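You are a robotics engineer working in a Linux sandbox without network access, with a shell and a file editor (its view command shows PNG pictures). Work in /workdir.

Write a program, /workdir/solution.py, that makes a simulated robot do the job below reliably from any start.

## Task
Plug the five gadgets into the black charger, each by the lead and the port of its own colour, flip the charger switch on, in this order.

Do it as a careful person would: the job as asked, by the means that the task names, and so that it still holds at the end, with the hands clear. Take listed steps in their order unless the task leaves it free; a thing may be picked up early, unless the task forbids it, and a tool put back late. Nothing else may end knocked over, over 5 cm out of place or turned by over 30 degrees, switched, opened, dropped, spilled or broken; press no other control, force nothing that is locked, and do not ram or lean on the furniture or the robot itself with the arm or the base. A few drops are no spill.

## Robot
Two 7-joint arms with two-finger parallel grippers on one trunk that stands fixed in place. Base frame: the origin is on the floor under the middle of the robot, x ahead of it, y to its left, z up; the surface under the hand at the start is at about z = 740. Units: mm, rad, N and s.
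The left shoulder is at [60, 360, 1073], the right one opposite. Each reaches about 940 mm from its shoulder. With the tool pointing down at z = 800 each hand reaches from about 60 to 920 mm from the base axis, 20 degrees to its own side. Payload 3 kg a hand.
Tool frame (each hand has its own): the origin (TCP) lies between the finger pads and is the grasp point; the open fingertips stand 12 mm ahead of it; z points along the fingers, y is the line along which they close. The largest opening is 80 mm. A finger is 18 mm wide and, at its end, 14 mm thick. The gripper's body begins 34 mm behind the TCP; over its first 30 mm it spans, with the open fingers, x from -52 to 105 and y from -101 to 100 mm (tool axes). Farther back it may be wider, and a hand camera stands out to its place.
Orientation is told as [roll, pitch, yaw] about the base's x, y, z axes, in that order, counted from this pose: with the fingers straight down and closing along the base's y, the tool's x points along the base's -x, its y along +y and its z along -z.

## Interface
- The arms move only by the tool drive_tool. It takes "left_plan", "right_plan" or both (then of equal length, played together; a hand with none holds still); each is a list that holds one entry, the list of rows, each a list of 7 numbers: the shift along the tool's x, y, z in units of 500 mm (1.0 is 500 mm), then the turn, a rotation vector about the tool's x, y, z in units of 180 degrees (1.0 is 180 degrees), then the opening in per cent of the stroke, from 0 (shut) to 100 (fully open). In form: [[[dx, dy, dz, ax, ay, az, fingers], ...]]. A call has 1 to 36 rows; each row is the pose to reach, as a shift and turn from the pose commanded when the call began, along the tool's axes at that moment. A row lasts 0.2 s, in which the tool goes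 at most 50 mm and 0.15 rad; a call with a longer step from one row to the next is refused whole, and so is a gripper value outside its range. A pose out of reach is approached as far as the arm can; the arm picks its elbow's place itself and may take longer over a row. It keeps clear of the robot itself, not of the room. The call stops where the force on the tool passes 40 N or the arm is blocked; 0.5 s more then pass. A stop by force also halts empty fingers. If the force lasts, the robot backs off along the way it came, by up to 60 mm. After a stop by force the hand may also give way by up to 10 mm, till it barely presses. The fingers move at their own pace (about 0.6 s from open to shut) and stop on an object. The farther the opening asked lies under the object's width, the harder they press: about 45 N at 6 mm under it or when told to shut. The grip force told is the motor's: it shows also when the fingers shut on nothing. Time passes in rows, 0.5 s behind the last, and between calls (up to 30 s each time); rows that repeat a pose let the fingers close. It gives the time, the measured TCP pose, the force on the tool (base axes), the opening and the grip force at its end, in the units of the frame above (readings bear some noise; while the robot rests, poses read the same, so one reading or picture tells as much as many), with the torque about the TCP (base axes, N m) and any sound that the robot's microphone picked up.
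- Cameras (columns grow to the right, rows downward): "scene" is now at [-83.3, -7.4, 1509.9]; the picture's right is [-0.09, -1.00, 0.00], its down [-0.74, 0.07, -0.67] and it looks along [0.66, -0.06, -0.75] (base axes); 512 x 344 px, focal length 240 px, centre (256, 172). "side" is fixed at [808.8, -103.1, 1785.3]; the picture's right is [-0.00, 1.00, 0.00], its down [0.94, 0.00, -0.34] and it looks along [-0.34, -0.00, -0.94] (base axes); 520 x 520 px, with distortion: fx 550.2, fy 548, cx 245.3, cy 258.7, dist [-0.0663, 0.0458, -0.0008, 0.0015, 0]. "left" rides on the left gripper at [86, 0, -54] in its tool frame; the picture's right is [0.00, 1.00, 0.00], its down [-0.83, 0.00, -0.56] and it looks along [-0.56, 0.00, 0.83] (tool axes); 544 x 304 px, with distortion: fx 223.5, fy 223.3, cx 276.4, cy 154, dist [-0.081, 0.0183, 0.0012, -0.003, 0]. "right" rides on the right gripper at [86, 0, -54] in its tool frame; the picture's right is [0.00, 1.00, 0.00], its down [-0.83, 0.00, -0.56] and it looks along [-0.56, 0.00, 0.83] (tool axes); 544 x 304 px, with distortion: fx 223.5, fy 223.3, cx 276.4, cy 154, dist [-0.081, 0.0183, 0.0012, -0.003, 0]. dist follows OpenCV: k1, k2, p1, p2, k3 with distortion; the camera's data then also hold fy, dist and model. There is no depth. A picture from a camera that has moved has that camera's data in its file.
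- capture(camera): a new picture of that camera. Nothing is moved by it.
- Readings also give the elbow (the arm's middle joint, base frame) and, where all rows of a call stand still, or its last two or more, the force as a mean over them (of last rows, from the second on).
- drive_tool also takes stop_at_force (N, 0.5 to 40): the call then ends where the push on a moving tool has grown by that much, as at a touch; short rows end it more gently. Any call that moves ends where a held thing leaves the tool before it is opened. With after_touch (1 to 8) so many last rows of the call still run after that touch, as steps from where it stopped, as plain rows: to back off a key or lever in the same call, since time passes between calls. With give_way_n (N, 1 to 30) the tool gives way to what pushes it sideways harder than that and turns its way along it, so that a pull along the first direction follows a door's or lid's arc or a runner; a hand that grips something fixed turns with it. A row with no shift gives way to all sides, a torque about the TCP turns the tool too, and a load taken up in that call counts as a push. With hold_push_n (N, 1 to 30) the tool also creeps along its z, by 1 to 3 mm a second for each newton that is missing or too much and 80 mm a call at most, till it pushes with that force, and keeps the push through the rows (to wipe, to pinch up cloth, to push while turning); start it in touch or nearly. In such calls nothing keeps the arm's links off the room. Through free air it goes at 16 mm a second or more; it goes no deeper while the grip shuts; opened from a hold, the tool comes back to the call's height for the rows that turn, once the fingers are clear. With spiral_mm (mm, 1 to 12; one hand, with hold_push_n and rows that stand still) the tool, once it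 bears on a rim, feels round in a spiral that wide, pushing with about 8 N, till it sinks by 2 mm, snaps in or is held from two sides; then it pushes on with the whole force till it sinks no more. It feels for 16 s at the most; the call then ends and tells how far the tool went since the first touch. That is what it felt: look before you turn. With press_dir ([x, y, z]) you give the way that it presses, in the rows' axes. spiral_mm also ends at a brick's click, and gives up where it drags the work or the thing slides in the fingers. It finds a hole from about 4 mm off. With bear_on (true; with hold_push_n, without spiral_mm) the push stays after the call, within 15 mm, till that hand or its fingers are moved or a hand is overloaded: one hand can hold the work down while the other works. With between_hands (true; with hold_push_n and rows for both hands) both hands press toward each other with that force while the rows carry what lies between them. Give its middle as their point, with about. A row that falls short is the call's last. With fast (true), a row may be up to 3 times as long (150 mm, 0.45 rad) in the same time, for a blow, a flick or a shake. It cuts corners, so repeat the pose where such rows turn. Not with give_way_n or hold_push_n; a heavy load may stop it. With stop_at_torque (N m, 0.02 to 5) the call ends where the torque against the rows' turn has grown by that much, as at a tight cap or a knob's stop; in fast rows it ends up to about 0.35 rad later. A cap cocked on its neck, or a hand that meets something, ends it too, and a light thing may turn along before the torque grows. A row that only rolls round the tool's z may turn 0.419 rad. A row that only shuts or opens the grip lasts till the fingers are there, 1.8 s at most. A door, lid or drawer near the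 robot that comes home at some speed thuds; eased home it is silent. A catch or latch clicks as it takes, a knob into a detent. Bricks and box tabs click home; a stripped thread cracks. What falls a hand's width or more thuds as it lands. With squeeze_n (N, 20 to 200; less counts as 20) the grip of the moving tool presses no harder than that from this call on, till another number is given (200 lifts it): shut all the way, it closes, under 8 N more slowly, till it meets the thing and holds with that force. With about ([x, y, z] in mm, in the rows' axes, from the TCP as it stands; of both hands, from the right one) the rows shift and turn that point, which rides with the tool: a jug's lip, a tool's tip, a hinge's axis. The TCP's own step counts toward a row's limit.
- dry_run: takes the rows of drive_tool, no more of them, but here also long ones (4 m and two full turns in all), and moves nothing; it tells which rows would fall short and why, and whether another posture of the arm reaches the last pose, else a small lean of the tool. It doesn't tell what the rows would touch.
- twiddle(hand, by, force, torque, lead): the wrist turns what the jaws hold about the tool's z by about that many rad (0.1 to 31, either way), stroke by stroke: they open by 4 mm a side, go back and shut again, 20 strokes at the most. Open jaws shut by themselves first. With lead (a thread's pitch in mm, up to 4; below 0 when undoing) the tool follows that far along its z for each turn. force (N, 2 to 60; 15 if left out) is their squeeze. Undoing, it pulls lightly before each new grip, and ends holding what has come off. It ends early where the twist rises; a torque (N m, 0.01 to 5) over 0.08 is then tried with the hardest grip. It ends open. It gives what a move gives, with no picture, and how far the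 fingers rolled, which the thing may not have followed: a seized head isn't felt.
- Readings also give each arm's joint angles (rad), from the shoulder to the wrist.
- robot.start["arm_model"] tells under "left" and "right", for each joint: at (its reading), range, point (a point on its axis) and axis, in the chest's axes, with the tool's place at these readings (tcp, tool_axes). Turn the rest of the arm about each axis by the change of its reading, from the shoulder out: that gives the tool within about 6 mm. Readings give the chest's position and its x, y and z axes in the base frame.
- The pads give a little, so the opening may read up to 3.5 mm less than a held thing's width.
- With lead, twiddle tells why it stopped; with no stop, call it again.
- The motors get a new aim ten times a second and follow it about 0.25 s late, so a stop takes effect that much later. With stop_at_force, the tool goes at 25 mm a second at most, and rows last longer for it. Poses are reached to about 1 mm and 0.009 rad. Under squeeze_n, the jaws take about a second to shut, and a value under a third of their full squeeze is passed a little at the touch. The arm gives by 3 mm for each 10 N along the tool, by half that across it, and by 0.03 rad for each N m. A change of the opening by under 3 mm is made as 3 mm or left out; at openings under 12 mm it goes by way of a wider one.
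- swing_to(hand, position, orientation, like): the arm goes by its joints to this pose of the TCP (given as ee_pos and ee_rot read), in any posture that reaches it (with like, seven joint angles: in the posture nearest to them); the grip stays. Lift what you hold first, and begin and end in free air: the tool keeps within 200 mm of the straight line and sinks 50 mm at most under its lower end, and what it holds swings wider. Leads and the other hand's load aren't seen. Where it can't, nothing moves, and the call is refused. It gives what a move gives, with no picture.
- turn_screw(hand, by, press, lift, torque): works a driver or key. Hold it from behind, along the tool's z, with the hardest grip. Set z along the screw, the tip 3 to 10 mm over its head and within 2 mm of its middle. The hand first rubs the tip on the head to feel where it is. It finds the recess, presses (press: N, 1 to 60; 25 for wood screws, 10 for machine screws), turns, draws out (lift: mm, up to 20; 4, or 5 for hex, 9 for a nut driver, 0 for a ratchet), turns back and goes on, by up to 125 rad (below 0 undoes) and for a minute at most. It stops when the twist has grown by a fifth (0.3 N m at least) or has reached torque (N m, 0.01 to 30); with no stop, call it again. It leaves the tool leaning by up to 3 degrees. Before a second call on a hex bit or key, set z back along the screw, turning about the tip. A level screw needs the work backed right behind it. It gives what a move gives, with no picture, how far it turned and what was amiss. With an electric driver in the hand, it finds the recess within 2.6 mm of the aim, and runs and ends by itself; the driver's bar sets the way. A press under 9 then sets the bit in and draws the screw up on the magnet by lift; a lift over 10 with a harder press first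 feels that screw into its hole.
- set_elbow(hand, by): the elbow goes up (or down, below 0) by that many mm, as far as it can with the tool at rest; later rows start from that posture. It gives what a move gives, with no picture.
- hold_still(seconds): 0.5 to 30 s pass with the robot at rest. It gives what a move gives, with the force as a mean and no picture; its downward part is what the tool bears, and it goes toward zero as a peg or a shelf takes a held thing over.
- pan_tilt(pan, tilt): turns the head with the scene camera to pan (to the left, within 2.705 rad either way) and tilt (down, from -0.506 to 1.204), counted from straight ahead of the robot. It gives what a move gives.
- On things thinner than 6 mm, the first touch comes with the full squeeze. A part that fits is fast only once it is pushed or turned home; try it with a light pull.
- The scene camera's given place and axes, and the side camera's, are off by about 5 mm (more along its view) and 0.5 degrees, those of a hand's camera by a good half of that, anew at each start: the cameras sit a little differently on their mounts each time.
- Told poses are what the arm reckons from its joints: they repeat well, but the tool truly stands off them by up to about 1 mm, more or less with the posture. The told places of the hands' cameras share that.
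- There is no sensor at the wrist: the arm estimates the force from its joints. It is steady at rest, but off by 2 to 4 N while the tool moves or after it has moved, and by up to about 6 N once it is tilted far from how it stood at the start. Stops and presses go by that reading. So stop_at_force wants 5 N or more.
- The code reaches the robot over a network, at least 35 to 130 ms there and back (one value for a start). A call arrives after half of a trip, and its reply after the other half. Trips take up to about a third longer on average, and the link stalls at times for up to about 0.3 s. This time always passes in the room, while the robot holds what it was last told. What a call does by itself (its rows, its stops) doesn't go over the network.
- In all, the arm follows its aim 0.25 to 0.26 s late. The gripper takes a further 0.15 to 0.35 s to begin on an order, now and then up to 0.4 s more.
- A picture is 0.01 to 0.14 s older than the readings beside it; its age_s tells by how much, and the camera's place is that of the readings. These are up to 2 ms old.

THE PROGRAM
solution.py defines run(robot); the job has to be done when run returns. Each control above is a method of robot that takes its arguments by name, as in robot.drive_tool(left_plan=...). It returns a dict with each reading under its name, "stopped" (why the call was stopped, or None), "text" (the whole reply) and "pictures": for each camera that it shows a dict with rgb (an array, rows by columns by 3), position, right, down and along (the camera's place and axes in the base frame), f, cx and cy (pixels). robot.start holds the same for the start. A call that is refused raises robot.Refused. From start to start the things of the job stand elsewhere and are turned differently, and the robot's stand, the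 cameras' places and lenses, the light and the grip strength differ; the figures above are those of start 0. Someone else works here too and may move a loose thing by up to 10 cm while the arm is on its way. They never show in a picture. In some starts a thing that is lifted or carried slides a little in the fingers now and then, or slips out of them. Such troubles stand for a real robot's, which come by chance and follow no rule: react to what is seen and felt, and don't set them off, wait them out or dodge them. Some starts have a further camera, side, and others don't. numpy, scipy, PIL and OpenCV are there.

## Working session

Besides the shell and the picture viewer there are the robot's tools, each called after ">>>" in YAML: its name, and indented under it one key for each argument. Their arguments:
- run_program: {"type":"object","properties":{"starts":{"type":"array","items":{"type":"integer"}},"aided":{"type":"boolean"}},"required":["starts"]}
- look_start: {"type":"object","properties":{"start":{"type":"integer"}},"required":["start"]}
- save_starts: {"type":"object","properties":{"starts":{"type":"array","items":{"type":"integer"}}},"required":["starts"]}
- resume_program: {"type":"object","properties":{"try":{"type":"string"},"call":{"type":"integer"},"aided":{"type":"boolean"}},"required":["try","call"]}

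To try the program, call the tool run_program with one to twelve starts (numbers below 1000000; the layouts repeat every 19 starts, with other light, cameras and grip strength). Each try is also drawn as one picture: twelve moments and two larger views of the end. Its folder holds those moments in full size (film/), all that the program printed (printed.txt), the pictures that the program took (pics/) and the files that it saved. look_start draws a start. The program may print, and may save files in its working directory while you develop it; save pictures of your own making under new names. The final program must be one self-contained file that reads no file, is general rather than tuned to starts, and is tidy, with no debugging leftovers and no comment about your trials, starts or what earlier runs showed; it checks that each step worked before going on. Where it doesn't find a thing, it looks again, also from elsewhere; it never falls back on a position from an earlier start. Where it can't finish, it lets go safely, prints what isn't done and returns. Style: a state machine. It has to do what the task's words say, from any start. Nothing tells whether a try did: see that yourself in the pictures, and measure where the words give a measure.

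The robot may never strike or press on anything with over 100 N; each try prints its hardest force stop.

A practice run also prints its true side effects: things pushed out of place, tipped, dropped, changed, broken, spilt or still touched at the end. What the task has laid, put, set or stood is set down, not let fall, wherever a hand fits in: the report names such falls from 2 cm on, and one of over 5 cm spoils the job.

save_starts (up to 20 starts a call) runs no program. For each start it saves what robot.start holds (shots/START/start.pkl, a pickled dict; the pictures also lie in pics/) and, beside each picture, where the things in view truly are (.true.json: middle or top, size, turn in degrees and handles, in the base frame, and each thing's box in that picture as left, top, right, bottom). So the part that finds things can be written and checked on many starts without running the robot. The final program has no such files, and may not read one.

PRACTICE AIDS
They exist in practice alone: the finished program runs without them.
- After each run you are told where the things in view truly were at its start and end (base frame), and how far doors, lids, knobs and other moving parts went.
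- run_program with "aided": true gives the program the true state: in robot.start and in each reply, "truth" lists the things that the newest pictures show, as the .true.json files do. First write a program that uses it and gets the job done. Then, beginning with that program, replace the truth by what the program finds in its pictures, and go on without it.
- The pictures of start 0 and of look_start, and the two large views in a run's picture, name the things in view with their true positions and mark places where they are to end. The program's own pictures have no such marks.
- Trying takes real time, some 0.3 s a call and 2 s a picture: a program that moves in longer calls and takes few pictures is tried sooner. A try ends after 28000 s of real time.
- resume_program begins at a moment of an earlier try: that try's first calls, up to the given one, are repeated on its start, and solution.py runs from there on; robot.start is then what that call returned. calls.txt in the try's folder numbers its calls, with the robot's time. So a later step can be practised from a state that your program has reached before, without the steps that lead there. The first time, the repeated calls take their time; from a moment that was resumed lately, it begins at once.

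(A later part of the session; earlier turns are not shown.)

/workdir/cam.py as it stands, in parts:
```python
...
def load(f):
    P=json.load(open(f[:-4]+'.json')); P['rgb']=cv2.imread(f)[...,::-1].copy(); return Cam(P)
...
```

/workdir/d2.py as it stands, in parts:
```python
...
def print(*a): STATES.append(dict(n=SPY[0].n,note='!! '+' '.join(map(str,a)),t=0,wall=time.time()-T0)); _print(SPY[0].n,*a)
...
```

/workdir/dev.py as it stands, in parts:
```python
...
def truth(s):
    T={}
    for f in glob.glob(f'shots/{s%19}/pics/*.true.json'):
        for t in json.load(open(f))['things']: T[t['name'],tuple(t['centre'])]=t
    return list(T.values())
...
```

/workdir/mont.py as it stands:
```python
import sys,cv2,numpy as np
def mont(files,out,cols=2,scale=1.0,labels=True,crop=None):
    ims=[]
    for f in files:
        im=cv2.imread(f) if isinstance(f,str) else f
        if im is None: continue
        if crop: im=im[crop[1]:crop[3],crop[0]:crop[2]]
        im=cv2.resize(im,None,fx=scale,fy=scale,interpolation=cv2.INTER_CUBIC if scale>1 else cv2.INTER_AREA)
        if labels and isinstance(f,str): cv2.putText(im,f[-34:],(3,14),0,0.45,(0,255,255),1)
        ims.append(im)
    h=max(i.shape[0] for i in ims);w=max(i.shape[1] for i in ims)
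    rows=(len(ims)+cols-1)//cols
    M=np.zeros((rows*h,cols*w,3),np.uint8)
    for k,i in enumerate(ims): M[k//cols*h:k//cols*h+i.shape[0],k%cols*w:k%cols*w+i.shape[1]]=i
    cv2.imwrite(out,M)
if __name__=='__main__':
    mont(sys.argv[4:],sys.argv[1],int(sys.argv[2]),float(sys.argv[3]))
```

```bash
cd /workdir && cat src/h_*.py
```

```text
# --------------------------------------------------------------------------- planning

PLUG_OPENING, PUSH_OPENING, PUSH_LEAN = 24.0, 36.0, 40.0
PUSH_TIP = 12 * np.sin(np.radians(PUSH_LEAN)) + 9 * np.cos(np.radians(PUSH_LEAN))
PORT_SIGHTS = ((-70, 0, 130), (-50, 0, 66), (-60, 22, 95), (-60, -22, 95), (-95, 0, 80))


@dataclass(frozen=True)
class Grasp:
    """How the hand stands to a plug: its angles, and how far along the plug and above the
    table the fingertips are."""
    lean: float
    roll: float = 0.0
    turn: float = 0.0
    along: float = -5.0
    lift: float = 1.0

    @cached_property
    def tips(self):
        half = PLUG_OPENING / 2 + 14
        return box(-9, 9, -half, half, 12, 12) @ Pose(0, 0, 0, self.turn, self.lean,
                                                      self.roll).rotation.T

    @cached_property
    def landing(self):
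        """Points beside the plug that the fingers sweep as they shut."""
        return grid(self.along + np.arange(-11, 12, 2), np.r_[-28:-9:2, 10:29:2], [3])[:, :, 0]

    def pose(self, plug):
        u, v, _ = self.tips.mean(axis=0)
        return Pose.at(plug.to_base([self.along - u, -v, self.lift - self.tips[:, 2].min()]),
                       plug.yaw + self.turn, self.lean, self.roll)


FIRM_GRASPS = [Grasp(24), Grasp(28, along=-8), Grasp(17)]
ANY_GRASPS = [Grasp(lean, roll, turn, along) for roll in (0, 10, -10, 20, -20)
              for turn in (0, 180) for lean in (15, 0) for along in (-3, 4, -10)]


class Planner:
    """Finds moves that the arms can make without touching what they shouldn't."""

    def __init__(self, room, arms):
        self.room, self.arms = room, arms

    def nearer_first(self, point):
        return sorted(self.arms, key=lambda arm: -arm.side * point[1])

    def fits(self, arm, poses, opening, margin, **options):
        return (max(map(arm.strain, poses)) < 0.99
                and self.room.hand_clearance(arm, poses, opening, **options) >= margin)

    def first_fit(self, arm, poses, opening, margin=12):
        return next((pose for pose in poses if self.fits(arm, [pose], opening, margin)), None)

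    def routes(self, arm, goal, opening):
        """Free paths to a pose, the shortest first."""
        room, ends = self.room, [arm.aim, arm.wound(goal)]
        margin = min([11] + [room.hand_clearance(arm, [pose], opening) for pose in ends]) - 1
        front = room.charger.x if room.charger else np.inf
        paths = {}
        for height, back in itertools.product((0, 130, 200, 290), (-np.inf, 110, 170)):
            limit = front - back if back > 0 else np.inf
            paths[tuple(replace(pose.at_least(room.table + height), x=min(pose.x, limit))
                        for pose in ends)] = None
        for path in sorted(([ends[0], *middle, ends[1]] for middle in paths),
                           key=lambda path: len(between(path, 10, 90))):
            if room.hand_clearance(arm, path, opening) >= margin:
                yield path[1:]

    def slots(self):
        """For each gadget the v at which it is to be backed: all in a row beside the charger,
        each as near as can be to where a push would bring it."""
        room, slots = self.room, {}
        natural = {}
        for colour in COLOURS:
            gap, v, turn = room.stance(colour)
            natural[colour] = v + max(gap, 0) * np.tan(np.radians(turn / 2))
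        for side in (1, -1):
            row = sorted((colour for colour in COLOURS if side * GADGETS[colour].side > 0),
                         key=lambda colour: side * natural[colour])
            halves = np.array([GADGETS[colour].width / 2 + 2.5 for colour in row])
            packed = CHARGER[2][3] + 1 + 2 * np.cumsum(halves) - halves
            spare = BATTEN[3] - 30 - packed[-1]
            wish = np.clip([side * natural[colour] for colour in row] - packed, 0, spare)
            weights = np.array([5.0 if room.is_backed(colour) else
                                1.0 if room.stance(colour)[0] > 0 else 0.05 for colour in row])
            gaps, _ = nnls(np.tri(len(row)) * weights[:, None], wish * weights)
            slots.update(zip(row, side * (packed + np.cumsum(gaps))))
        return slots

    def gadget_sight(self, arm, colour):
        frame = self.room.gadgets[colour]
        return self.first_fit(arm, [Pose.at(frame.to_base(point), frame.yaw, lean)
                                    for point, lean in (((-85, 0, 150), 0), ((-70, 0, 200), -5),
                                                        ((-60, 0, 260), -15), ((-150, 0, 260), 0))], 80)

    def stages(self, colour, v):
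        """Where a gadget may be set down: in its slot or, on the way there, behind the batten."""
        behind = self.room.slot(colour, v, BATTEN[0] - BATTEN[1] - GADGETS[colour].depth - 5)
        far = self.room.stance(colour)[0] < -8 and behind.distance(self.room.gadgets[colour]) > 15
        return [self.room.slot(colour, v, 3)] + [behind] * bool(far)

    def push(self, arm, colour, v):
        """Poses in which the fingertips push a gadget's face toward its slot, as far as its
        neighbours leave room for the hand, and the gap to the batten that is then left."""
        room, depth = self.room, GADGETS[colour].depth
        gap, now, turn = room.stance(colour)
        if gap < -8 or abs(v - now - gap * np.tan(np.radians(turn / 2))) > 0.15 * gap + 4:
            return None
        backs = [frame.shifted(depth) for frame in (room.gadgets[colour], room.slot(colour, v))]
        backs = [Pose.at(back.origin, back.yaw) for back in backs]
        frames = [Frame.at(back.position, back.yaw).shifted(-depth)
                  for back in backs[:1] + between(backs, 4, 2)]
        if room.gadget_clearance(colour, frames, without=("batten",)) < -1:
            return None
        poses = [Pose.at(frame.to_base([-PUSH_TIP, 0, 38]), frame.yaw, PUSH_LEAN)
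                 for frame in [frames[0].shifted(-12)] + frames]
        poses.insert(0, poses[0].moved(40 * UP - 20 * heading(poses[0].yaw)))
        clear = list(itertools.takewhile(
            lambda pose: self.fits(arm, [pose], PUSH_OPENING, 2, without=(colour,)), poses))
        left = gap * (len(poses) - len(clear)) / (len(poses) - 3)
        return (clear, left) if len(clear) >= min(len(poses), 6) else None

    def carry(self, arm, colour, goal):
        """Poses in which a gadget is approached from above, gripped, carried and set down."""
        gadget, start = GADGETS[colour], self.room.gadgets[colour]
        for hold_yaw, lean, flip in itertools.product(
                gadget.hold_yaws, (0, 12, -12, 24, -24, 28, 34, 40), (0, 180)):
            grip = arm.wound(Pose.at(start.to_base(gadget.hold), start.yaw + hold_yaw + flip, lean))
            turn = goal.yaw - start.yaw + gadget.hold_yaws[0] - hold_yaw
            end = Pose.at(goal.to_base(gadget.hold), grip.yaw + turn, lean)
            if all(self.fits(arm, [pose.moved(45 * UP), pose], 80, 2, without=without)
                   for pose, without in ((grip, ()), (end, (colour,)))):
                if path := self.carrying_path(arm, colour, grip, end, goal):
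                    return [grip.moved(45 * UP), grip] + path
        return None

    def carrying_path(self, arm, colour, grip, end, goal):
        """The lowest path with one corner on which the hand and the gadget in it stay clear."""
        hold = np.array(GADGETS[colour].hold)

        def clearance(*poses):
            yaws = [(pose, goal.yaw + pose.yaw - end.yaw) for pose in between(poses, 8, 5)]
            return self.room.gadget_clearance(colour, [
                Frame.at(pose.position - Frame(0, 0, 0, yaw).to_base(hold), yaw) for pose, yaw in yaws])

        corners = [end] + [
            replace(grip, x=grip.x + ahead * (end.x - grip.x), y=y + wide,
                    yaw=grip.yaw + turned * (end.yaw - grip.yaw))
            for wide in (0, -20, 20) for ahead, y in ((0, end.y), (1, grip.y), (0.35, end.y))
            for turned in (1, 0.5, 0)]
        for lift, corner in itertools.product((16, 50, 70), corners):
            path = [pose.moved(lift * UP) for pose in (grip, corner, end)]
            margin = min(4, clearance(path[0], path[0]), clearance(path[2], path[2])) - 1
            if (margin > -3 and self.fits(arm, path, 80, 3, without=(colour,))
                    and clearance(*path) > margin and clearance(path[2], end) > 0):
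                return path + [end]
        return None

    def can_take(self, arm, grasp, plug):
        pose = grasp.pose(plug)
        return self.fits(arm, [pose.moved(50 * UP), pose], PLUG_OPENING, 3)

    def can_insert(self, arm, grasp, port):
        seat = self.room.seat(port)
        home = grasp.pose(seat)
        return self.fits(arm, [grasp.pose(seat.shifted(-25)), home,
                               home.moved(-45 * home.rotation[:, 2])], PLUG_OPENING, 1.5,
                         without=(port,))

    def firm_grasp(self, arm, plug, port):
        """A grasp in which an arm can take a plug and put it in a port, or None."""
        seat = self.room.seat(port)
        for grasp in FIRM_GRASPS:
            turn = arm.wound(grasp.pose(plug)).yaw - arm.wound(grasp.pose(seat)).yaw
            if (abs(turn) < 150 and self.can_insert(arm, grasp, port)
                    and self.can_take(arm, grasp, plug)):
                return grasp
        return None

    def any_grasp(self, arm, plug):
        """A grasp in which an arm can move a plug, with as little lead under its fingers as can be."""
        def cost(grasp):
            turn = arm.wound(grasp.pose(plug)).yaw - grasp.turn
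            return (400 * self.room.cords(plug.to_base(grasp.landing)).mean()
                    + abs(grasp.roll) + 0.1 * grasp.turn + 0.2 * max(abs(turn) - 130, 0))

        return next((grasp for grasp in sorted(ANY_GRASPS, key=cost)
                     if self.can_take(arm, grasp, plug)), None)

    def lies_free(self, plug):
        """Whether no lead lies across a plug or where the fingers have to go."""
        beside = grid(np.arange(-14, 27, 2), (-13, -11, 11, 13), [3])[:, :, 0]
        return all(np.sum(self.room.cords(plug.to_base(points)) > 0.5) <= 2
                   for points in (beside, FIRM_GRASPS[0].landing))

    def plug_sight(self, arm, plug):
        poses = [Pose.at(plug.origin + ahead * heading(yaw) + height * UP, yaw, lean)
                 for ahead, height, lean in ((45, 80, -5), (45, 130, -10), (70, 250, -25))
                 for yaw in (plug.yaw, plug.yaw + 180, 0)]
        return self.first_fit(arm, poses, PLUG_OPENING, 8)

    def resting_place(self, arm, grasp, plug, port):
        """A clear place to lay a plug, from which a hand can put it in its port."""
        room = self.room
        places = room.charger.to_base(grid(np.arange(-300, -109, 15), np.arange(-330, 331, 15), [0])
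                                      .reshape(-1, 3))
        places = places[places[:, 0] > 380]
        zone = grid(np.arange(-45, 36, 5), np.arange(-36, 37, 4), [3]).reshape(-1, 3)
        options = []
        for yaw in (-35, 0, 35):
            cost = (4000 * room.cords(places[:, None] + Frame(0, 0, 0, yaw).to_base(zone)).mean(axis=1)
                    + 0.15 * np.linalg.norm(places - plug.origin, axis=1)
                    + 0.1 * np.linalg.norm(places - room.frame(port).origin, axis=1)
                    + 0.2 * abs(wrap(yaw - plug.yaw)))
            options += [(cost, Frame.at(place, yaw)) for cost, place in zip(cost, places)]
        anchors = [room.frame(other) for other in room.plugged if other.colour == port.colour]
        takers = [taker for taker in self.arms
                  if any(self.can_insert(taker, firm, port) for firm in FIRM_GRASPS)]
        for _, place in sorted(options, key=lambda option: option[0]):
            if (all(place.distance(anchor) < GADGETS[port.colour].lead - 40 for anchor in anchors)
                    and any(taker.strain(FIRM_GRASPS[1].pose(place)) < 0.93 for taker in takers)
                    and self.can_take(arm, grasp, place)
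                    and self.can_take(arm, grasp, place.shifted(-50))
                    and any(self.firm_grasp(taker, place, port) for taker in takers)):
                return place
        return None

    def rake(self, arm, plug):
        """A pose in which the shut fingertips stand on or just beyond a plug."""
        poses = [Pose.at(plug.origin + [beyond, 0, 16], 0, 28) for beyond in range(24, -5, -4)]
        return next((pose for pose in poses if self.fits(arm, [pose.moved(50 * UP), pose], 0, 2)),
                    None)

    def switch_press(self):
        """The arm and the pose in which the shut fingers touch only the switch's far end."""
        point, options = self.room.charger.to_base(SWITCH + [10, 0, 2]), []
        for arm, yaw, lean in itertools.product(self.arms, (0, -30, -45, -60, -90, 90),
                                                (-24, -12, 12, 24, 32)):
            pose = Pose(0, 0, 0, yaw, lean)
            tips = box(-9, 9, -14, 14, 12, 12) @ pose.rotation.T
            tips = tips[tips[:, 2] < tips[:, 2].min() + 1]
            pose = pose.moved(point - tips[tips[:, 0] < tips[:, 0].min() + 1].mean(axis=0))
            if arm.strain(pose) < 0.98:
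                room = self.room.hand_clearance(arm, [pose.moved(30 * UP), pose], 0, fingers=False)
                options.append((min(room, 15) - 0.1 * abs(lean) - 20 * arm.strain(pose), arm, pose))
        return max(options, key=lambda option: option[0])[1:]
```

```bash
cd /workdir && cat src/i_*.py; cat d2.py hook.py d3.py
```

```text
# --------------------------------------------------------------------------- the job

class Trouble(Exception):
    """A step didn't work; the hand lets go and the room is looked at anew."""


class Job:
    """The state machine. Each state does its step, checks it, and returns the next state."""
    MAX_STEPS, MAX_SETBACKS = 250, 40

    def __init__(self, robot):
        self.robot, self.room = robot, Room()
        self.arms = [Arm(robot, hand) for hand in HANDS]
        self.plan = Planner(self.room, self.arms)
        self.setbacks = Counter()
        self.resting_height = None
        self.switched_on = False

    def run(self):
        state = self.survey
        for _ in range(self.MAX_STEPS):
            try:
                state = state()
            except (Trouble, self.robot.Refused) as trouble:
                state = self.setback("room", trouble, self.recover)
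            if state is None or sum(self.setbacks.values()) > self.MAX_SETBACKS:
                break
        self.finish()

    def setback(self, subject, what, state):
        print(what)
        self.setbacks[subject] += 1
        return state

    # ---- moving about

    def move(self, *poses, **options):
        if not self.arm.move(*poses, **options):
            raise Trouble(f"The {self.arm.hand} hand was stopped on its way.")

    def go(self, goal, opening=None, step=45.0):
        """Take the working arm to a pose on a free path."""
        if goal is None:
            raise Trouble("There is no room for the hand.")
        arm = self.arm
        for path in self.plan.routes(arm, goal, arm.opening if opening is None else opening):
            if arm.reaches(*path):
                return self.move(*path, opening=opening, step=step, rest=1)
        raise Trouble(f"The {arm.hand} hand has no free path.")

    def look_from(self, pose, opening=None, step=45.0):
        self.go(pose, opening, step)
        return self.arm.look()

    def park(self):
        pose = Pose(330, self.arm.side * 520, 1060)
        if self.arm.aim != pose:
            self.go(pose, 80)

    def work_with(self, arm):
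        if arm is not self.arm:
            self.park()
            self.arm = arm

    def let_go(self):
        """Set down whatever the hand holds, open it and draw it back."""
        arm = self.arm
        if self.resting_height is not None and arm.width > 2:
            arm.move(replace(arm.aim, z=self.resting_height), step=4, stop_at_force=10)
        self.resting_height = None
        if arm.opening < arm.width + 5:
            arm.grip(PLUG_OPENING if arm.width < 20 else 80)
        arm.move(arm.aim.moved(-45 * arm.aim.rotation[:, 2]), step=15)

    # ---- states: finding things

    def survey(self):
        """Find the charger and the gadgets, each time from somewhat different places."""
        room, views = self.room, []
        shift = min(self.setbacks["survey"], 1) * 50 * heading(137 * self.setbacks["survey"])
        for arm in (self.arm, *self.arms):
            self.arm = arm
            self.park()
        for arm in self.arms:
            self.work_with(arm)
            poses = (Pose(560, arm.side * 380, 1010), Pose(700, arm.side * 260, 1030, 0, -15),
                     Pose(560, arm.side * 250, 1030, 0, -35), Pose(580, arm.side * 30, 1010))
            own = [self.look_from(pose.moved(shift * [0.4, 1, 0]), 80) for pose in poses]
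            if not (arm.camera.mount.any() or calibrate(own)):
                return self.setback("survey", "The fingers don't show clearly.", self.survey)
            views += own[1:]
        room.charger = room.charger or find_charger(views, room.table)
        if room.charger is None:
            return self.setback("survey", "The charger isn't found.", self.survey)
        if missing := room.find_gadgets(views):
            return self.setback("survey", f"Gadgets not found: {', '.join(missing)}.", self.survey)
        for view in views:
            room.read_rings(view)
        return self.arrange

    def recover(self):
        self.let_go()
        return self.survey

    def sight_gadget(self, colour):
        """Look at a gadget from close by."""
        view = self.look_from(self.plan.gadget_sight(self.arm, colour), 80)
        if self.room.fit_gadget([view], colour, self.room.gadgets[colour]) < 0.4:
            raise Trouble(f"The {colour} gadget isn't where it was.")

    # ---- states: backing the gadgets

    def arrange(self):
        """Choose the next gadget to back against the batten, and the way to do it."""
        room, plan, slots = self.room, self.plan, self.plan.slots()
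        todo = [(colour, arm) for colour in COLOURS if Port(colour, False) not in room.plugged
                and not (room.is_backed(colour) and abs(room.stance(colour)[1] - slots[colour]) < 6)
                for arm in plan.nearer_first(room.gadgets[colour].origin)]
        if not todo:
            return self.choose
        pushes = [(push[1] > 0, arm is not plan.nearer_first(room.gadgets[colour].origin)[0],
                   arm is not self.arm, push[1] - room.stance(colour)[0], colour, arm)
                  for colour, arm in todo if (push := plan.push(arm, colour, slots[colour]))]
        if pushes:
            return partial(self.push, *min(pushes, key=lambda push: push[:4])[4:])
        for colour, arm in todo:
            if any(plan.carry(arm, colour, goal) for goal in plan.stages(colour, slots[colour])):
                return partial(self.carry, colour, arm)
        raise Trouble(f"The {todo[0][0]} gadget can't be brought to the batten.")

    def push(self, colour, arm):
        """Push a gadget back with the fingertips, which also turns it square."""
        self.work_with(arm)
        self.sight_gadget(colour)
        push = self.plan.push(arm, colour, self.plan.slots()[colour])
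        if push is None:
            return self.arrange
        (above, start, *path), left = push
        self.go(above, PUSH_OPENING)
        path = [replace(pose, yaw=pose.yaw + arm.aim.yaw - above.yaw) for pose in [start] + path]
        forward = heading(path[-1].yaw)
        self.move(path[0], step=15)
        if arm.move(*path[1:-1], step=4, stop_at_force=18) and not left:
            arm.press(path[-1], forward, lead=3.5, limit=8)
        here = arm.measured
        self.room.gadgets[colour] = Frame(here.x, here.y, self.room.table, here.yaw).shifted(PUSH_TIP)
        self.move(arm.aim.moved(-15 * forward), arm.aim.moved(40 * UP - 35 * forward), step=15)
        self.sight_gadget(colour)
        return self.arrange

    def carry(self, colour, arm):
        """Lift a gadget a little and set it down in or nearer to its slot."""
        plan, gadget = self.plan, GADGETS[colour]
        self.work_with(arm)
        self.sight_gadget(colour)
        goal, poses = next(((goal, poses) for goal in plan.stages(colour, plan.slots()[colour])
                            if (poses := plan.carry(arm, colour, goal))), (None, None))
        if poses is None:
            return self.arrange
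        above, grip, *path, end = poses
        self.go(above, 80)
        self.move(grip, step=5, stop_at_force=10)
        arm.grip(0)
        if abs(arm.width - gadget.hold_width) > 8:
            raise Trouble(f"The fingers didn't get the {colour} gadget.")
        self.resting_height = grip.z
        self.move(path[0], step=8)
        self.move(*path[1:], step=8, stop_at_force=12)
        arm.move(end.moved(-2 * UP), step=3, stop_at_force=9)
        self.resting_height = None
        self.room.gadgets[colour] = goal
        arm.grip(80)
        self.move(end.moved(45 * UP), step=15)
        self.sight_gadget(colour)
        return self.arrange

    # ---- states: plugging in

    def next_port(self, colour):
        return next((port for port in PORTS
                     if port.colour == colour and port not in self.room.plugged), None)

    def choose(self):
        """Look over the leads and choose the next plug, those near the gadgets first."""
        room, plan = self.room, self.plan
        ports = [port for port in map(self.next_port, COLOURS) if port]
        if not ports:
            return self.inspect
        shift = min(self.setbacks["leads"], 1) * 70 * heading(137 * self.setbacks["leads"])
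        views = [self.look_from(Pose(room.charger.x - 140, y, room.table + 290, 0, -35).moved(shift))
                 for y in (self.arm.side * 260, self.arm.side * -110)]
        room.overviews += views
        options = []
        for port in ports:
            room.find_loose(views, port.colour)
            for plug in room.loose[port.colour]:
                cost = (150 * self.setbacks[port.colour] - room.charger.to_local(plug.origin)[0]
                        + 80 * port.on_charger)
                for arm in plan.nearer_first(plug.origin):
                    if plan.firm_grasp(arm, plug, port):
                        options.append((cost, self.pick, port, plug, arm))
                    elif grasp := plan.any_grasp(arm, plug):
                        options.append((cost + 60 + 0.1 * grasp.turn, self.pick, port, plug, arm))
                    elif plan.rake(arm, plug):
                        options.append((cost + 200, self.rake, port, plug, arm))
        if not options:
            return self.setback("leads", "No plug shows where a hand can take it.", self.choose)
        return partial(*min(options, key=lambda option: option[0])[1:])

    def sight_plug(self, colour, plug):
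        """Look at a plug from close by. Returns where it lies, or None."""
        view = self.look_from(self.plan.plug_sight(self.arm, plug), PLUG_OPENING)
        self.room.overviews.append(view)
        found = [frame for _, frame in self.room.plugs_in(view, colour, plug.origin, 60)]
        return min(found, key=plug.distance, default=None)

    def rake(self, port, plug, arm):
        """Draw a plug away from the gadgets, where the hand has no room to grip it."""
        self.work_with(arm)
        plug = self.sight_plug(port.colour, plug)
        pose = plug and self.plan.rake(arm, plug)
        if pose:
            self.go(pose.moved(50 * UP), 0)
            arm.move(pose, step=3, stop_at_force=6)
            arm.move(arm.aim.moved([-100, 0, 0]), step=5, stop_at_force=15)
            self.move(arm.aim.moved(50 * UP), step=15)
        return self.setback(port.colour, f"A {port.colour} plug lay too near a gadget.", self.choose)

    def pick(self, port, plug, arm):
        """Take up a plug: for its port if it lies free and this hand gets there, else to lay it
        down where that is so."""
        plan, colour = self.plan, port.colour
        self.work_with(arm)
        plug = self.sight_plug(colour, plug)
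        if plug is None:
            return self.setback(colour, f"The {colour} plug isn't where it was.", self.choose)
        firm = plan.lies_free(plug) and plan.firm_grasp(arm, plug, port)
        grasp = firm or plan.any_grasp(arm, plug)
        if grasp is None:
            return self.setback(colour, f"The hand can't take the {colour} plug.", self.choose)
        self.go(grasp.pose(plug).moved(50 * UP))
        pose = arm.wound(grasp.pose(plug))
        self.move(pose.moved(8 * UP), step=15)
        arm.move(pose.moved(-3.5 * UP), step=1.5, rest=2, stop_at_force=10)
        floor = arm.measured.z + grasp.lift
        arm.move(replace(pose, z=floor), step=5)
        arm.grip(0)
        self.resting_height = floor + 1
        firm = firm and floor < pose.z + 2.5 and 10 < arm.width < 12
        if not (arm.move(pose.moved(55 * UP), step=15) and arm.width > 2):
            self.let_go()
            return self.setback(colour, f"The fingers didn't get the {colour} plug.", self.choose)
        return partial(self.insert, port, grasp) if firm else partial(self.lay, port, plug, grasp)

    def lay(self, port, plug, grasp):
        """Lay the held plug on a clear place, with its lead trailing behind it."""
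        arm, plan = self.arm, self.plan
        place = plan.resting_place(arm, grasp, plug, port)
        if place is None:
            raise Trouble(f"There is no place to lay the {port.colour} plug.")
        self.go(grasp.pose(place.shifted(-50)).moved(45 * UP), step=25)
        pose = arm.wound(grasp.pose(place))
        self.move(pose.moved(12 * UP), step=15)
        arm.move(pose, step=3, stop_at_force=8)
        self.resting_height = None
        self.let_go()
        self.setbacks[port, "laid"] += 0.25
        taker = next((taker for taker in plan.nearer_first(self.room.frame(port).origin)
                      if plan.firm_grasp(taker, place, port)), arm)
        return partial(self.pick, port, place, taker)

    def sight_port(self, port, lean):
        """The frame of a port, from its ring as the hand with the plug sees it, or None."""
        room, frame, views = self.room, self.room.frame(port), []
        places = SOCKETS - room.socket(port.colour) if port.on_charger else [0]
        for point in PORT_SIGHTS:
            views.append(self.look_from(Pose.at(frame.to_base(point), frame.yaw, lean), step=25))
            if not port.on_charger and len(views) == 1:
                seen = room.fit_gadget(views, port.colour, frame) > 0.3
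                if not (seen and room.is_backed(port.colour, slack=2.5)):
                    return None
                frame = replace(room.frame(port), yaw=room.charger.yaw)
            if fit := fit_rings(views, frame, places, port.on_charger, (2, 3, 1, 0.01)):
                return fit
        return None

    def insert(self, port, grasp):
        """Put the held plug into its port and push it home."""
        arm, room = self.arm, self.room
        frame = self.sight_port(port, grasp.lean)
        if frame is None:
            self.go(grasp.pose(room.frame(port).shifted(-170)).moved(45 * UP), step=25)
            raise Trouble(f"The ring of {port} isn't where it was.")
        forward, side = heading(frame.yaw), heading(frame.yaw + 90)
        home = arm.wound(grasp.pose(seat_in(frame)))
        for left, up in ((0, 0), (0, 2.5), (0, -2.5), (2.5, 0), (-2.5, 0)):
            line = home.moved(left * side + up * UP)
            self.move(line.moved(-(PIN + 6) * forward), step=10, rest=1)
            arm.settle()
            self.move(line.moved(-(PIN + 1) * forward), step=2)
            depth = arm.press(line, forward, lead=3.5, limit=8)
            if depth > 3.5 - PIN:
                depth = arm.press(line, forward, lead=6, limit=8)
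                break
        else:
            self.move(home.moved(-40 * forward + 20 * UP), step=10)
            return self.setback(port.colour, f"The plug doesn't find {port}.",
                                partial(self.lay, port, room.frame(port).shifted(-150), grasp))
        arm.move(line.moved((depth + 0.5) * forward), step=2)
        self.resting_height = None
        room.plugged.add(port)
        self.let_go()
        self.look_from(Pose.at(frame.to_base([-50, 0, 130]), frame.yaw, 0))
        self.look_from(Pose.at(frame.to_base([0, 0, 240]), frame.yaw, -20))
        return self.choose

    def inspect(self):
        return self.switch

    def switch(self):
        arm, pose = self.plan.switch_press()
        self.work_with(arm)
        sights = [Pose.at(self.room.charger.to_base(p), 0, l) for p, l in (((-60, -40, 130), 10), ((0, -50, 230), -10))]
        for s in sights: self.look_from(s, 80)
        self.go(pose.moved(30 * UP), 0)
        pose = arm.wound(pose)
        self.move(pose.moved(4 * UP), step=8)
        arm.press(pose, -UP, 3, 8)
        arm.press(pose, -UP, 6, 8)
        self.move(pose.moved(30 * UP), step=10)
        for s in sights: self.look_from(s, 80)
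        self.switched_on = True
        return None

    def finish(self):
        """Let go, take the hands away and tell what isn't done."""
        try:
            if self.resting_height is not None:
                self.let_go()
            self.park()
        except (Trouble, self.robot.Refused) as trouble:
            print(trouble)
        undone = [f"{port} has no plug in it" for port in PORTS if port not in self.room.plugged]
        undone += ["the charger isn't switched on"] * (not self.switched_on)
        print("Not done: " + "; ".join(undone) + "." if undone else "All is plugged in and on.")


def run(robot):
    Job(robot).run()
#HOOK
STATES=[]
def _wrap(name):
    f=getattr(Job,name)
    def g(self,*a):
        NOTE[0]=name+' '+' '.join(x.hand if isinstance(x,Arm) else str(x) if isinstance(x,(str,Port)) else str([round(k) for k in astuple(x)]) for x in a)
        R=self.room
        STATES.append(dict(n=self.robot.n,note=NOTE[0],t=max(x.reading['t'] for x in self.arms),wall=time.time()-T0,charger=R.charger and astuple(R.charger),gadgets={c:astuple(f) for c,f in R.gadgets.items()},plugged=[astuple(p) for p in R.plugged],rings=R.ring_colours.copy(),loose={c:[astuple(f) for f in l] for c,l in R.loose.items()}))
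        if STOP(self,name): return None
        return f(self,*a)
    setattr(Job,name,g)
T0=time.time()
for _n in [n for n in 'survey recover arrange push carry choose rake pick lay insert inspect switch confirm reseat'.split() if hasattr(Job,n)]: _wrap(_n)
_print=print
def print(*a): STATES.append(dict(n=SPY[0].n,note='!! '+' '.join(map(str,a)),t=0,wall=time.time()-T0)); _print(SPY[0].n,*a)
SPY=[None]
def STOP(job,name): return #STOP
def run(robot):
    SPY[0]=spy=Spy(robot)
    try: Job(spy).run()
    finally: dump(spy,STATES)


import pickle, time
LOG = []
_look = Arm.look
def look(self):
    v = _look(self)
    P = self.robot.last_picture
    LOG.append(dict(hand=self.hand, n=self.robot.n, tool=v.tool, opening=v.opening, mount=self.camera.mount.copy(), t=self.reading['t'],
                    pic={k: x for k, x in P.items() if k != 'rgb'}, png=cv2.imencode('.png', P['rgb'])[1].tobytes(), note=NOTE[0]))
    return v
NOTE = ['']
Arm.look = look
class Spy:
    def __init__(s, r):
        s.r = r; s.n = 0; s.start = r.start; s.Refused = r.Refused; s.calls = []
    def __getattr__(s, name):
        f = getattr(s.r, name)
        def g(**kw):
            s.n += 1
            out = f(**kw)
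            if name == 'capture': s.last_picture = out['pictures'][kw['camera']]
            s.calls.append((s.n, name, kw, {k: x for k, x in out.items() if k != 'pictures'}))
            return out
        return g
def dump(spy, extra=None):
    pickle.dump(dict(views=LOG, calls=spy.calls, start={k: x for k, x in spy.start.items() if k != 'pictures'},
                     pics={h: spy.start['pictures'][h] for h in HANDS}, extra=extra), open('log.pkl', 'wb'))

import pickle
def run(robot):
    arms=[Arm(robot,h) for h in HANDS]
    for a in arms: a.move(Pose(590,a.side*500,1080),opening=80)
    out=[]
    for a in arms:
        s=a.side
        for home in (Pose(590,s*500,1080),Pose(540,s*-110,1030,0,-35)):
            a.move(home)
            for x,y in itertools.product((420,500,580),(-100,0,100,200,300)):
                for yaw,lean in [(w,24) for w in (30,45,60,75,90,105,-120,-150,-180)]+[(w,12) for w in (75,90,105,-180,-210)]:
                    if s<0 and (x!=500 or home.lean): continue
                    g=Pose(x,s*y,756,s*yaw,lean)
                    path=between((a.aim,Pose(x,s*y,830,s*yaw,-5),g.moved(50*UP),g),250,40)
                    t=robot.dry_run(**a.plan(path))['text']
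                    out.append((a.hand,home.lean,x,y,yaw,lean,t[:200]))
        a.move(Pose(590,s*500,1080))
    pickle.dump(out,open('dry.pkl','wb'))
```

```bash
cd /workdir && python - <<'P'
import pickle,collections
o=pickle.load(open('runs/011_start0/dry.pkl','rb'))
print(len(o))
c=collections.Counter(t[6][:60] for t in o)
for k,v in c.most_common(12): print(v,repr(k))
for hand in ('left','right'):
  for hl in (0,-35):
    rows=collections.defaultdict(list)
    for h,l,x,y,yaw,lean,t in o:
        if h==hand and l==hl: rows[x,y].append((yaw,lean,'fall short' in t, 'another' in t))
    for k,v in rows.items():
        print(hand,hl,k,' '.join(f"{yaw}/{lean}:{'X' if b else '.'}" for yaw,lean,b,a in v))
P
cat tl.py; cat vw.py; cat t16.py; cat dev.py | head -80
```

```text
490
455 'every row is in reach'
18 'left hand would fall short: row 6, 7, 8 (row 6: joint 7 at i'
6 'left hand would fall short: row 7, 8 (row 7: joint 7 at its '
3 'left hand would fall short: row 4, 5 (row 4: joint 2, 7 at i'
3 'left hand would fall short: row 5, 6 (row 5: joint 2, 7 at i'
3 'right hand would fall short: row 6, 7, 8 (row 6: joint 7 at '
1 'right hand would fall short: row 4, 5 (row 4: joint 2, 7 at '
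1 'right hand would fall short: row 7, 8 (row 7: joint 7 at its'
left 0 (420, -100) 30/24:. 45/24:. 60/24:. 75/24:. 90/24:. 105/24:X -120/24:. -150/24:. -180/24:. 75/12:. 90/12:. 105/12:. -180/12:. -210/12:X
left 0 (420, 0) 30/24:. 45/24:. 60/24:. 75/24:. 90/24:. 105/24:. -120/24:. -150/24:. -180/24:. 75/12:. 90/12:. 105/12:. -180/12:. -210/12:X
left 0 (420, 100) 30/24:. 45/24:. 60/24:. 75/24:. 90/24:. 105/24:. -120/24:. -150/24:. -180/24:. 75/12:. 90/12:. 105/12:. -180/12:. -210/12:X
left 0 (420, 200) 30/24:. 45/24:. 60/24:. 75/24:. 90/24:. 105/24:. -120/24:. -150/24:. -180/24:. 75/12:. 90/12:. 105/12:. -180/12:. -210/12:X
left 0 (420, 300) 30/24:. 45/24:. 60/24:. 75/24:. 90/24:. 105/24:. -120/24:. -150/24:. -180/24:. 75/12:. 90/12:. 105/12:. -180/12:. -210/12:.
left 0 (500, -100) 30/24:. 45/24:. 60/24:. 75/24:. 90/24:. 105/24:X -120/24:. -150/24:. -180/24:. 75/12:. 90/12:. 105/12:. -180/12:. -210/12:X
left 0 (500, 0) 30/24:. 45/24:. 60/24:. 75/24:. 90/24:. 105/24:. -120/24:. -150/24:. -180/24:. 75/12:. 90/12:. 105/12:. -180/12:. -210/12:X
left 0 (500, 100) 30/24:. 45/24:. 60/24:. 75/24:. 90/24:. 105/24:. -120/24:. -150/24:. -180/24:. 75/12:. 90/12:. 105/12:. -180/12:. -210/12:X
left 0 (500, 200) 30/24:. 45/24:. 60/24:. 75/24:. 90/24:. 105/24:. -120/24:. -150/24:. -180/24:. 75/12:. 90/12:. 105/12:. -180/12:. -210/12:X
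left 0 (500, 300) 30/24:. 45/24:. 60/24:. 75/24:. 90/24:. 105/24:. -120/24:. -150/24:. -180/24:. 75/12:. 90/12:. 105/12:. -180/12:. -210/12:.
left 0 (580, -100) 30/24:. 45/24:. 60/24:. 75/24:. 90/24:. 105/24:X -120/24:. -150/24:. -180/24:. 75/12:. 90/12:. 105/12:. -180/12:. -210/12:X
left 0 (580, 0) 30/24:. 45/24:. 60/24:. 75/24:. 90/24:. 105/24:. -120/24:. -150/24:. -180/24:. 75/12:. 90/12:. 105/12:. -180/12:. -210/12:X
left 0 (580, 100) 30/24:. 45/24:. 60/24:. 75/24:. 90/24:. 105/24:. -120/24:. -150/24:. -180/24:. 75/12:. 90/12:. 105/12:. -180/12:. -210/12:X
left 0 (580, 200) 30/24:. 45/24:. 60/24:. 75/24:. 90/24:. 105/24:. -120/24:. -150/24:. -180/24:. 75/12:. 90/12:. 105/12:. -180/12:. -210/12:X
left 0 (580, 300) 30/24:. 45/24:. 60/24:. 75/24:. 90/24:. 105/24:. -120/24:. -150/24:. -180/24:. 75/12:. 90/12:. 105/12:. -180/12:. -210/12:.
left -35 (420, -100) 30/24:. 45/24:. 60/24:. 75/24:. 90/24:. 105/24:X -120/24:. -150/24:. -180/24:. 75/12:. 90/12:. 105/12:. -180/12:. -210/12:X
left -35 (420, 0) 30/24:. 45/24:. 60/24:. 75/24:. 90/24:. 105/24:. -120/24:. -150/24:. -180/24:. 75/12:. 90/12:. 105/12:. -180/12:. -210/12:X
left -35 (420, 100) 30/24:. 45/24:. 60/24:. 75/24:. 90/24:. 105/24:. -120/24:. -150/24:. -180/24:. 75/12:. 90/12:. 105/12:. -180/12:. -210/12:X
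left -35 (420, 200) 30/24:. 45/24:. 60/24:. 75/24:. 90/24:. 105/24:. -120/24:. -150/24:. -180/24:. 75/12:. 90/12:. 105/12:. -180/12:. -210/12:X
left -35 (420, 300) 30/24:. 45/24:. 60/24:. 75/24:. 90/24:. 105/24:. -120/24:. -150/24:. -180/24:. 75/12:. 90/12:. 105/12:. -180/12:. -210/12:.
left -35 (500, -100) 30/24:. 45/24:. 60/24:. 75/24:. 90/24:. 105/24:X -120/24:. -150/24:. -180/24:. 75/12:. 90/12:. 105/12:. -180/12:. -210/12:X
left -35 (500, 0) 30/24:. 45/24:. 60/24:. 75/24:. 90/24:. 105/24:. -120/24:. -150/24:. -180/24:. 75/12:. 90/12:. 105/12:. -180/12:. -210/12:X
left -35 (500, 100) 30/24:. 45/24:. 60/24:. 75/24:. 90/24:. 105/24:. -120/24:. -150/24:. -180/24:. 75/12:. 90/12:. 105/12:. -180/12:. -210/12:X
left -35 (500, 200) 30/24:. 45/24:. 60/24:. 75/24:. 90/24:. 105/24:. -120/24:. -150/24:. -180/24:. 75/12:. 90/12:. 105/12:. -180/12:. -210/12:X
left -35 (500, 300) 30/24:. 45/24:. 60/24:. 75/24:. 90/24:. 105/24:. -120/24:. -150/24:. -180/24:. 75/12:. 90/12:. 105/12:. -180/12:. -210/12:.
left -35 (580, -100) 30/24:. 45/24:. 60/24:. 75/24:. 90/24:. 105/24:X -120/24:. -150/24:. -180/24:. 75/12:. 90/12:. 105/12:. -180/12:. -210/12:X
left -35 (580, 0) 30/24:. 45/24:. 60/24:. 75/24:. 90/24:. 105/24:. -120/24:. -150/24:. -180/24:. 75/12:. 90/12:. 105/12:. -180/12:. -210/12:X
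left -35 (580, 100) 30/24:. 45/24:. 60/24:. 75/24:. 90/24:. 105/24:. -120/24:. -150/24:. -180/24:. 75/12:. 90/12:. 105/12:. -180/12:. -210/12:X
left -35 (580, 200) 30/24:. 45/24:. 60/24:. 75/24:. 90/24:. 105/24:. -120/24:. -150/24:. -180/24:. 75/12:. 90/12:. 105/12:. -180/12:. -210/12:X
left -35 (580, 300) 30/24:. 45/24:. 60/24:. 75/24:. 90/24:. 105/24:. -120/24:. -150/24:. -180/24:. 75/12:. 90/12:. 105/12:. -180/12:. -210/12:.
right 0 (500, -100) 30/24:. 45/24:. 60/24:. 75/24:. 90/24:. 105/24:X -120/24:. -150/24:. -180/24:. 75/12:. 90/12:. 105/12:. -180/12:. -210/12:X
right 0 (500, 0) 30/24:. 45/24:. 60/24:. 75/24:. 90/24:. 105/24:. -120/24:. -150/24:. -180/24:. 75/12:. 90/12:. 105/12:. -180/12:. -210/12:X
right 0 (500, 100) 30/24:. 45/24:. 60/24:. 75/24:. 90/24:. 105/24:. -120/24:. -150/24:. -180/24:. 75/12:. 90/12:. 105/12:. -180/12:. -210/12:X
right 0 (500, 200) 30/24:. 45/24:. 60/24:. 75/24:. 90/24:. 105/24:. -120/24:. -150/24:. -180/24:. 75/12:. 90/12:. 105/12:. -180/12:. -210/12:X
right 0 (500, 300) 30/24:. 45/24:. 60/24:. 75/24:. 90/24:. 105/24:. -120/24:. -150/24:. -180/24:. 75/12:. 90/12:. 105/12:. -180/12:. -210/12:.
import sys,glob,pickle,numpy as np
def find(r): return sorted(glob.glob(f'runs/*{r}'))[-1]
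def tl(r,a=0,b=99999):
    L=pickle.load(open(find(r)+'/log.pkl','rb')); 
    print(' | '.join(f"{s['n']} {s['note'].replace(' port of the charger','C').replace(' gadget','G').replace('the ','').replace(', 740','').replace(', ',',')}" for s in L['extra'] if a<=s['n']<=b and s['note'].strip() not in('arrange','choose'))[:int(sys.argv[4]) if len(sys.argv)>4 else 2500], 'wall',round(L['extra'][-1]['wall']))
def calls(r,a,b):
    L=pickle.load(open(find(r)+'/log.pkl','rb'))
    for n,name,kw,o in L['calls']:
        if a<=n<=b:
            if name=='drive_tool':
                h='left' if 'left_plan' in kw else 'right'; rows=kw[h+'_plan'][0]
                print(n,h[0],len(rows),o[h+'_ee_pos'],np.degrees(o[h+'_ee_rot']).round(1),'F',o[h+'_contact_force'],'w',o[h+'_grip_width'],(o['stopped'] or '')[:75])
            elif name=='dry_run' and 'fall short' in o['text']: print(n,o['text'][:200])
            elif name=='capture': print(n,'cap')
if __name__=='__main__':
    if sys.argv[1]=='c': calls(sys.argv[2],int(sys.argv[3]),int(sys.argv[4]))
    else: tl(sys.argv[1],*map(int,sys.argv[2:4]))
# vw.py run n-list|a-b [cols] [scale] : logged views, upright
from dev import *
from tl import find
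import sys
def sel(spec):
    r=[tuple(map(int,p.split('-'))) for p in spec.split(',')]
    return lambda i,x: any(p[0]<=x['n']<=p[-1] for p in r)
def state_room(L,n):
    s=[s for s in L['extra'] if s['n']<=n and 'gadgets' in s][-1]; R=Room()
    R.charger=s['charger'] and Frame(*s['charger']); R.gadgets={c:Frame(*f) for c,f in s['gadgets'].items()}; R.plugged={Port(*p) for p in s['plugged']}; R.ring_colours=s['rings']; R.loose={c:[Frame(*f) for f in l] for c,l in s['loose'].items()}
    return R
def lab(v,im=None):
    im=(bgr(v) if im is None else im)[::-1,::-1].copy(); cv2.putText(im,f'{v.n} {v.note[:44]}',(3,im.shape[0]-8),0,0.5,(0,255,255),1); return im
if __name__=='__main__':
    L=loadlog(find(sys.argv[1]),only=sel(sys.argv[2]))
    mont([lab(v) for v in L['V']],'v/a.png',int(sys.argv[3]) if len(sys.argv)>3 else 3,float(sys.argv[4]) if len(sys.argv)>4 else 0.8); print(len(L['V']))
from vw import *
import sys
def swivel(o,h):
    s=1 if h=='left' else -1; S=SHOULDER*[1,s,1]; r,p,y=np.degrees(o[h+'_ee_rot']); pose=Pose.at(o[h+'_ee_pos'],y,-p,r)
    a=pose.rotation[:,2]; F=pose.position-207*a; i=S-F; i-=a*(i@a); W=F+88*i/np.linalg.norm(i)
    d=np.linalg.norm(W-S); n=(W-S)/d; E=np.array(o[h+'_elbow'])-S; E-=n*(E@n); up=UP-n*n[2]; up/=np.linalg.norm(up); sd=np.cross(up,n)*s
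    aw=np.degrees(np.arccos(np.clip((d*d+392.8**2-326.6**2)/(2*d*392.8),-1,1))); b=np.degrees(np.arccos(n@a))
    az=np.degrees(np.arctan2(pose.y-S[1],pose.x-S[0]))
    return pose,np.degrees(np.arctan2(E@sd,E@up)),b-aw-12.1,wrap(y-az+61*s)
if __name__=='__main__':
  L=pickle.load(open(find(sys.argv[1])+'/log.pkl','rb')); last=None
  for n,name,kw,o in L['calls']:
    if name=='drive_tool' and int(sys.argv[2])<=n<=int(sys.argv[3]):
        h='left' if 'left_plan' in kw else 'right'; pose,sw,j6,t=swivel(o,h)
        if last is None or np.linalg.norm(pose.position-last)>90:
            last=pose.position; print(n,h[0],np.round(astuple(pose)[:5]).astype(int),'sw',round(sw),'j6',round(j6),'turn',round(t),np.degrees(o[h+'_joint angles']).round().astype(int))
import pickle,glob,numpy as np,cv2,json,time
from scipy.spatial.transform import Rotation as Rot
import core; from core import *
from mont import mont
def startcam(S,P,h):
    r,p,y=np.degrees(S[h+'_ee_rot']); return Camera(P,Pose.at(S[h+'_ee_pos'],y,-p,r))
def pngviews(run,s,h):
    S=pickle.load(open(f'shots/{s}/start.pkl','rb')); c=startcam(S,S['pictures'][h],h); out=[]
    for f in sorted(glob.glob(f'{run}/pics/*_{h}.png')):
        J=json.load(open(f[:-4]+'.json')); J['rgb']=cv2.imread(f)[...,::-1].copy(); out.append(View(c,J,80))
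    return out
def bgr(v): return (v.rgb*v.camera.cast).clip(0,255).astype(np.uint8)[...,::-1].copy()
def truth(s):
    T={}
    for f in glob.glob(f'shots/{s%19}/pics/*.true.json'):
        for t in json.load(open(f))['things']: T[t['name'],tuple(t['centre'])]=t
    return list(T.values())
def loadlog(run,calib=False,only=None):
    L=pickle.load(open((run if run.startswith('runs') else glob.glob(f'runs/{run}')[0])+'/log.pkl','rb'))
    cams={h:startcam(L['start'],L['pics'][h],h) for h in HANDS}; V=[]
    for r in L['views']:
        cams[r['hand']].mount=r['mount']
    for i,r in enumerate(L['views']):
        if only and not only(i,r): continue
        P=dict(r['pic'],rgb=cv2.imdecode(np.frombuffer(r['png'],np.uint8),1))
        v=View(cams[r['hand']],P,r['opening']); v.hand=r['hand']; v.n=r['n']; v.i=i; v.note=r['note']; V.append(v)
    if calib:
        L['ok']=[bool(calibrate([v for v in V if v.hand==h][:4])) for h in HANDS]
    L['V']=V; return L
np.set_printoptions(precision=2,suppress=True,linewidth=170)
```

```bash
cd /workdir && cat t11.py t12.py; python - <<'P'
from dev import *
T=truth(7)
for t in T: print(t['name'],t['centre'],{k:v for k,v in t.items() if k not in('name','centre','box')})
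P
```

```text
from dev import *
import pickle,sys
class FR:
    def __init__(s,n): s.start=pickle.load(open(f'shots/{n}/start.pkl','rb'))
def mk(s):
    D=pickle.load(open('rooms.pkl','rb'))[s]
    R=Room(); R.charger=Frame(*D['charger']); R.gadgets={c:Frame(*f) for c,f in D['gadgets'].items()}; R.ring_colours=D['rings']; R.loose={c:[Frame(*f) for f in D['loose'][c]] for c in COLOURS}
    arms=[Arm(FR(s%19),h) for h in HANDS]; return R,arms,Planner(R,arms)
if __name__=='__main__':
  for s in range(114,124):
    R,arms,P=mk(s); t=time.time(); out=[]
    for it in range(18):
        sl=P.slots(); todo=[c for c in COLOURS if not (R.is_backed(c) and abs(R.stance(c)[1]-sl[c])<5)]
        if not todo: break
        ps=[(p[1]>0,p[1]-R.stance(c)[0],c,a,p) for c in todo for a in P.nearer_first(R.gadgets[c].origin) if (p:=P.push(a,c,sl[c]))]
        if ps:
            _,_,c,a,(poses,left)=min(ps,key=lambda t:t[:2]); out.append('p'+c[0]+a.hand[0].upper()+f'{left:.0f}')
            f=Frame(poses[-1].x,poses[-1].y,740,poses[-1].yaw).shifted(14.6); R.gadgets[c]=f; continue
        m=next(((c,a,p,g) for c in todo for g in P.stages(c,sl[c]) for a in P.nearer_first(R.gadgets[c].origin) if (p:=P.carry(a,c,g))),None)
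        if not m: out.append(('STUCK',todo)); break
        c,a,p,g=m; out.append(('C'+c[0]+a.hand[0].upper(),round(sl[c]),np.round(astuple(p[1])[3:5]).tolist(),round(p[2].z-p[1].z),float(round(max(map(a.strain,p)),3)),[np.round(astuple(q)[:4]).tolist() for q in p[2:5]])+(() if P.gadget_sight(a,c) else ('nosight',))); R.gadgets[c]=g
    print(s%19,round(time.time()-t,1),out); t=time.time(); out=[]
    for c in COLOURS:
        for port in (Port(c,True),Port(c,False)):
            o=''
            for f in R.loose[c]:
                d=[(a.hand[0].upper(),g.lean) for a in arms if (g:=P.firm_grasp(a,f,port))]
                if d: o+=str(d[0][0])+str(d[0][1])
                else:
                    d=[(a,g) for a in arms if (g:=P.any_grasp(a,f))]
                    if not d: o+='RAKE'+str([bool(P.rake(a,f)) for a in arms])
                    else: o+='r'+d[0][0].hand[0]+str(int(d[0][1].roll))+('f' if d[0][1].turn else '')+('' if P.resting_place(*d[0],f,port) else 'NOPLACE')
                o+=' '
            out.append(c[0]+'CG'[not port.on_charger]+':'+o)
    a,p=P.switch_press()
    print('    ',round(time.time()-t,1),'|'.join(out),a.hand,astuple(p)[3:],round(R.hand_clearance(a,[p],0,fingers=False)))
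from t11 import *
def worst(R,arm,poses,opening,without=(),fingers=True):
    out=[]
    for name in R.things():
        if name in without: continue
        others=tuple(n for n in R.things() if n!=name)
        best=(99,)
        for pose in poses[:1]+between(poses,20,10):
            P,r=arm.balls(pose,opening,fingers)
            if R.clearance(P,r,others)<min(best[0],6):
                d=[R.clearance(P[i:i+1],r[i:i+1],others) for i in range(len(P))]; i=int(np.argmin(d))
                best=(round(d[i],1),str(name),((P[i]-pose.position)@pose.rotation).round().tolist(),R.things()[name][0].to_local(P[i]).round().tolist())
        if best[0]<6: out.append(best)
    return out
if __name__=='__main__':
    R,arms,P=mk(114); sl=P.slots()
    for c in COLOURS: R.gadgets[c]=R.slot(c,sl[c])
    for port in PORTS:
        a=P.nearer_first(R.frame(port).origin)[0]
        for g in FIRM_GRASPS:
            home=g.pose(R.seat(port))
            print(port,g.lean,P.can_insert(a,g,port),round(a.strain(home),2),worst(R,a,[home,home.moved(-45*home.rotation[:,2])],24))
green lead [472.0, 127.0, 742.0] {'corners': [[453.0, 228.0, 742.0], [454.0, 12.0, 746.0], [496.0, 13.0, 746.0], [482.0, 228.0, 742.0]], 'top_z': 746.0}
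green plug [455.0, -10.0, 746.0] {'size': [12.0, 12.0, 48.0], 'yaw': -88.0, 'tilt': 90, 'foot_top_z': [740.0, 752.0]}
green plug [497.0, -9.0, 746.0] {'size': [12.0, 12.0, 48.0], 'yaw': -115.0, 'tilt': 90, 'foot_top_z': [740.0, 752.0]}
red lead [545.0, 119.0, 743.0] {'corners': [[513.0, 236.0, 742.0], [545.0, -23.0, 746.0], [585.0, -17.0, 746.0], [545.0, 243.0, 742.0]], 'top_z': 746.0}
red plug [548.0, -45.0, 746.0] {'size': [12.0, 12.0, 48.0], 'yaw': -138.0, 'tilt': 90, 'foot_top_z': [740.0, 752.0]}
red plug [589.0, -38.0, 746.0] {'size': [12.0, 12.0, 48.0], 'yaw': -88.0, 'tilt': 90, 'foot_top_z': [740.0, 752.0]}
yellow lead [603.0, 78.0, 743.0] {'corners': [[531.0, 142.0, 743.0], [657.0, -19.0, 746.0], [689.0, 6.0, 746.0], [561.0, 159.0, 745.0]], 'top_z': 746.0}
yellow plug [670.0, -37.0, 746.0] {'size': [12.0, 12.0, 48.0], 'yaw': -144.0, 'tilt': 90, 'foot_top_z': [740.0, 752.0]}
yellow plug [702.0, -11.0, 746.0] {'size': [12.0, 12.0, 48.0], 'yaw': -145.0, 'tilt': 90, 'foot_top_z': [740.0, 752.0]}
blue lead [556.0, -283.0, 744.0] {'corners': [[496.0, -172.0, 746.0], [576.0, -388.0, 746.0], [609.0, -375.0, 742.0], [535.0, -158.0, 746.0]], 'top_z': 746.0}
blue plug [488.0, -151.0, 746.0] {'size': [12.0, 12.0, 48.0], 'yaw': 22.0, 'tilt': 90, 'foot_top_z': [740.0, 752.0]}
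blue plug [528.0, -138.0, 746.0] {'size': [12.0, 12.0, 48.0], 'yaw': 38.0, 'tilt': 90, 'foot_top_z': [740.0, 752.0]}
pink lead [597.0, -301.0, 743.0] {'corners': [[558.0, -376.0, 742.0], [590.0, -383.0, 744.0], [637.0, -213.0, 746.0], [593.0, -194.0, 746.0]], 'top_z': 746.0}
pink plug [596.0, -173.0, 746.0] {'size': [12.0, 12.0, 48.0], 'yaw': 178.0, 'tilt': 90, 'foot_top_z': [740.0, 752.0]}
pink plug [638.0, -191.0, 746.0] {'size': [12.0, 12.0, 48.0], 'yaw': -176.0, 'tilt': 90, 'foot_top_z': [740.0, 752.0]}
charger switch [807.0, -120.0, 797.0] {'handles': [[816.0, -120.0, 801.0]], 'moves': 'turns', 'axis': [0.0, 1.0, 0.0], 'pivot': [807.0, -120.0, 794.0], 'now': -9.0, 'shut_open': [-9.0, 9.0]}
```

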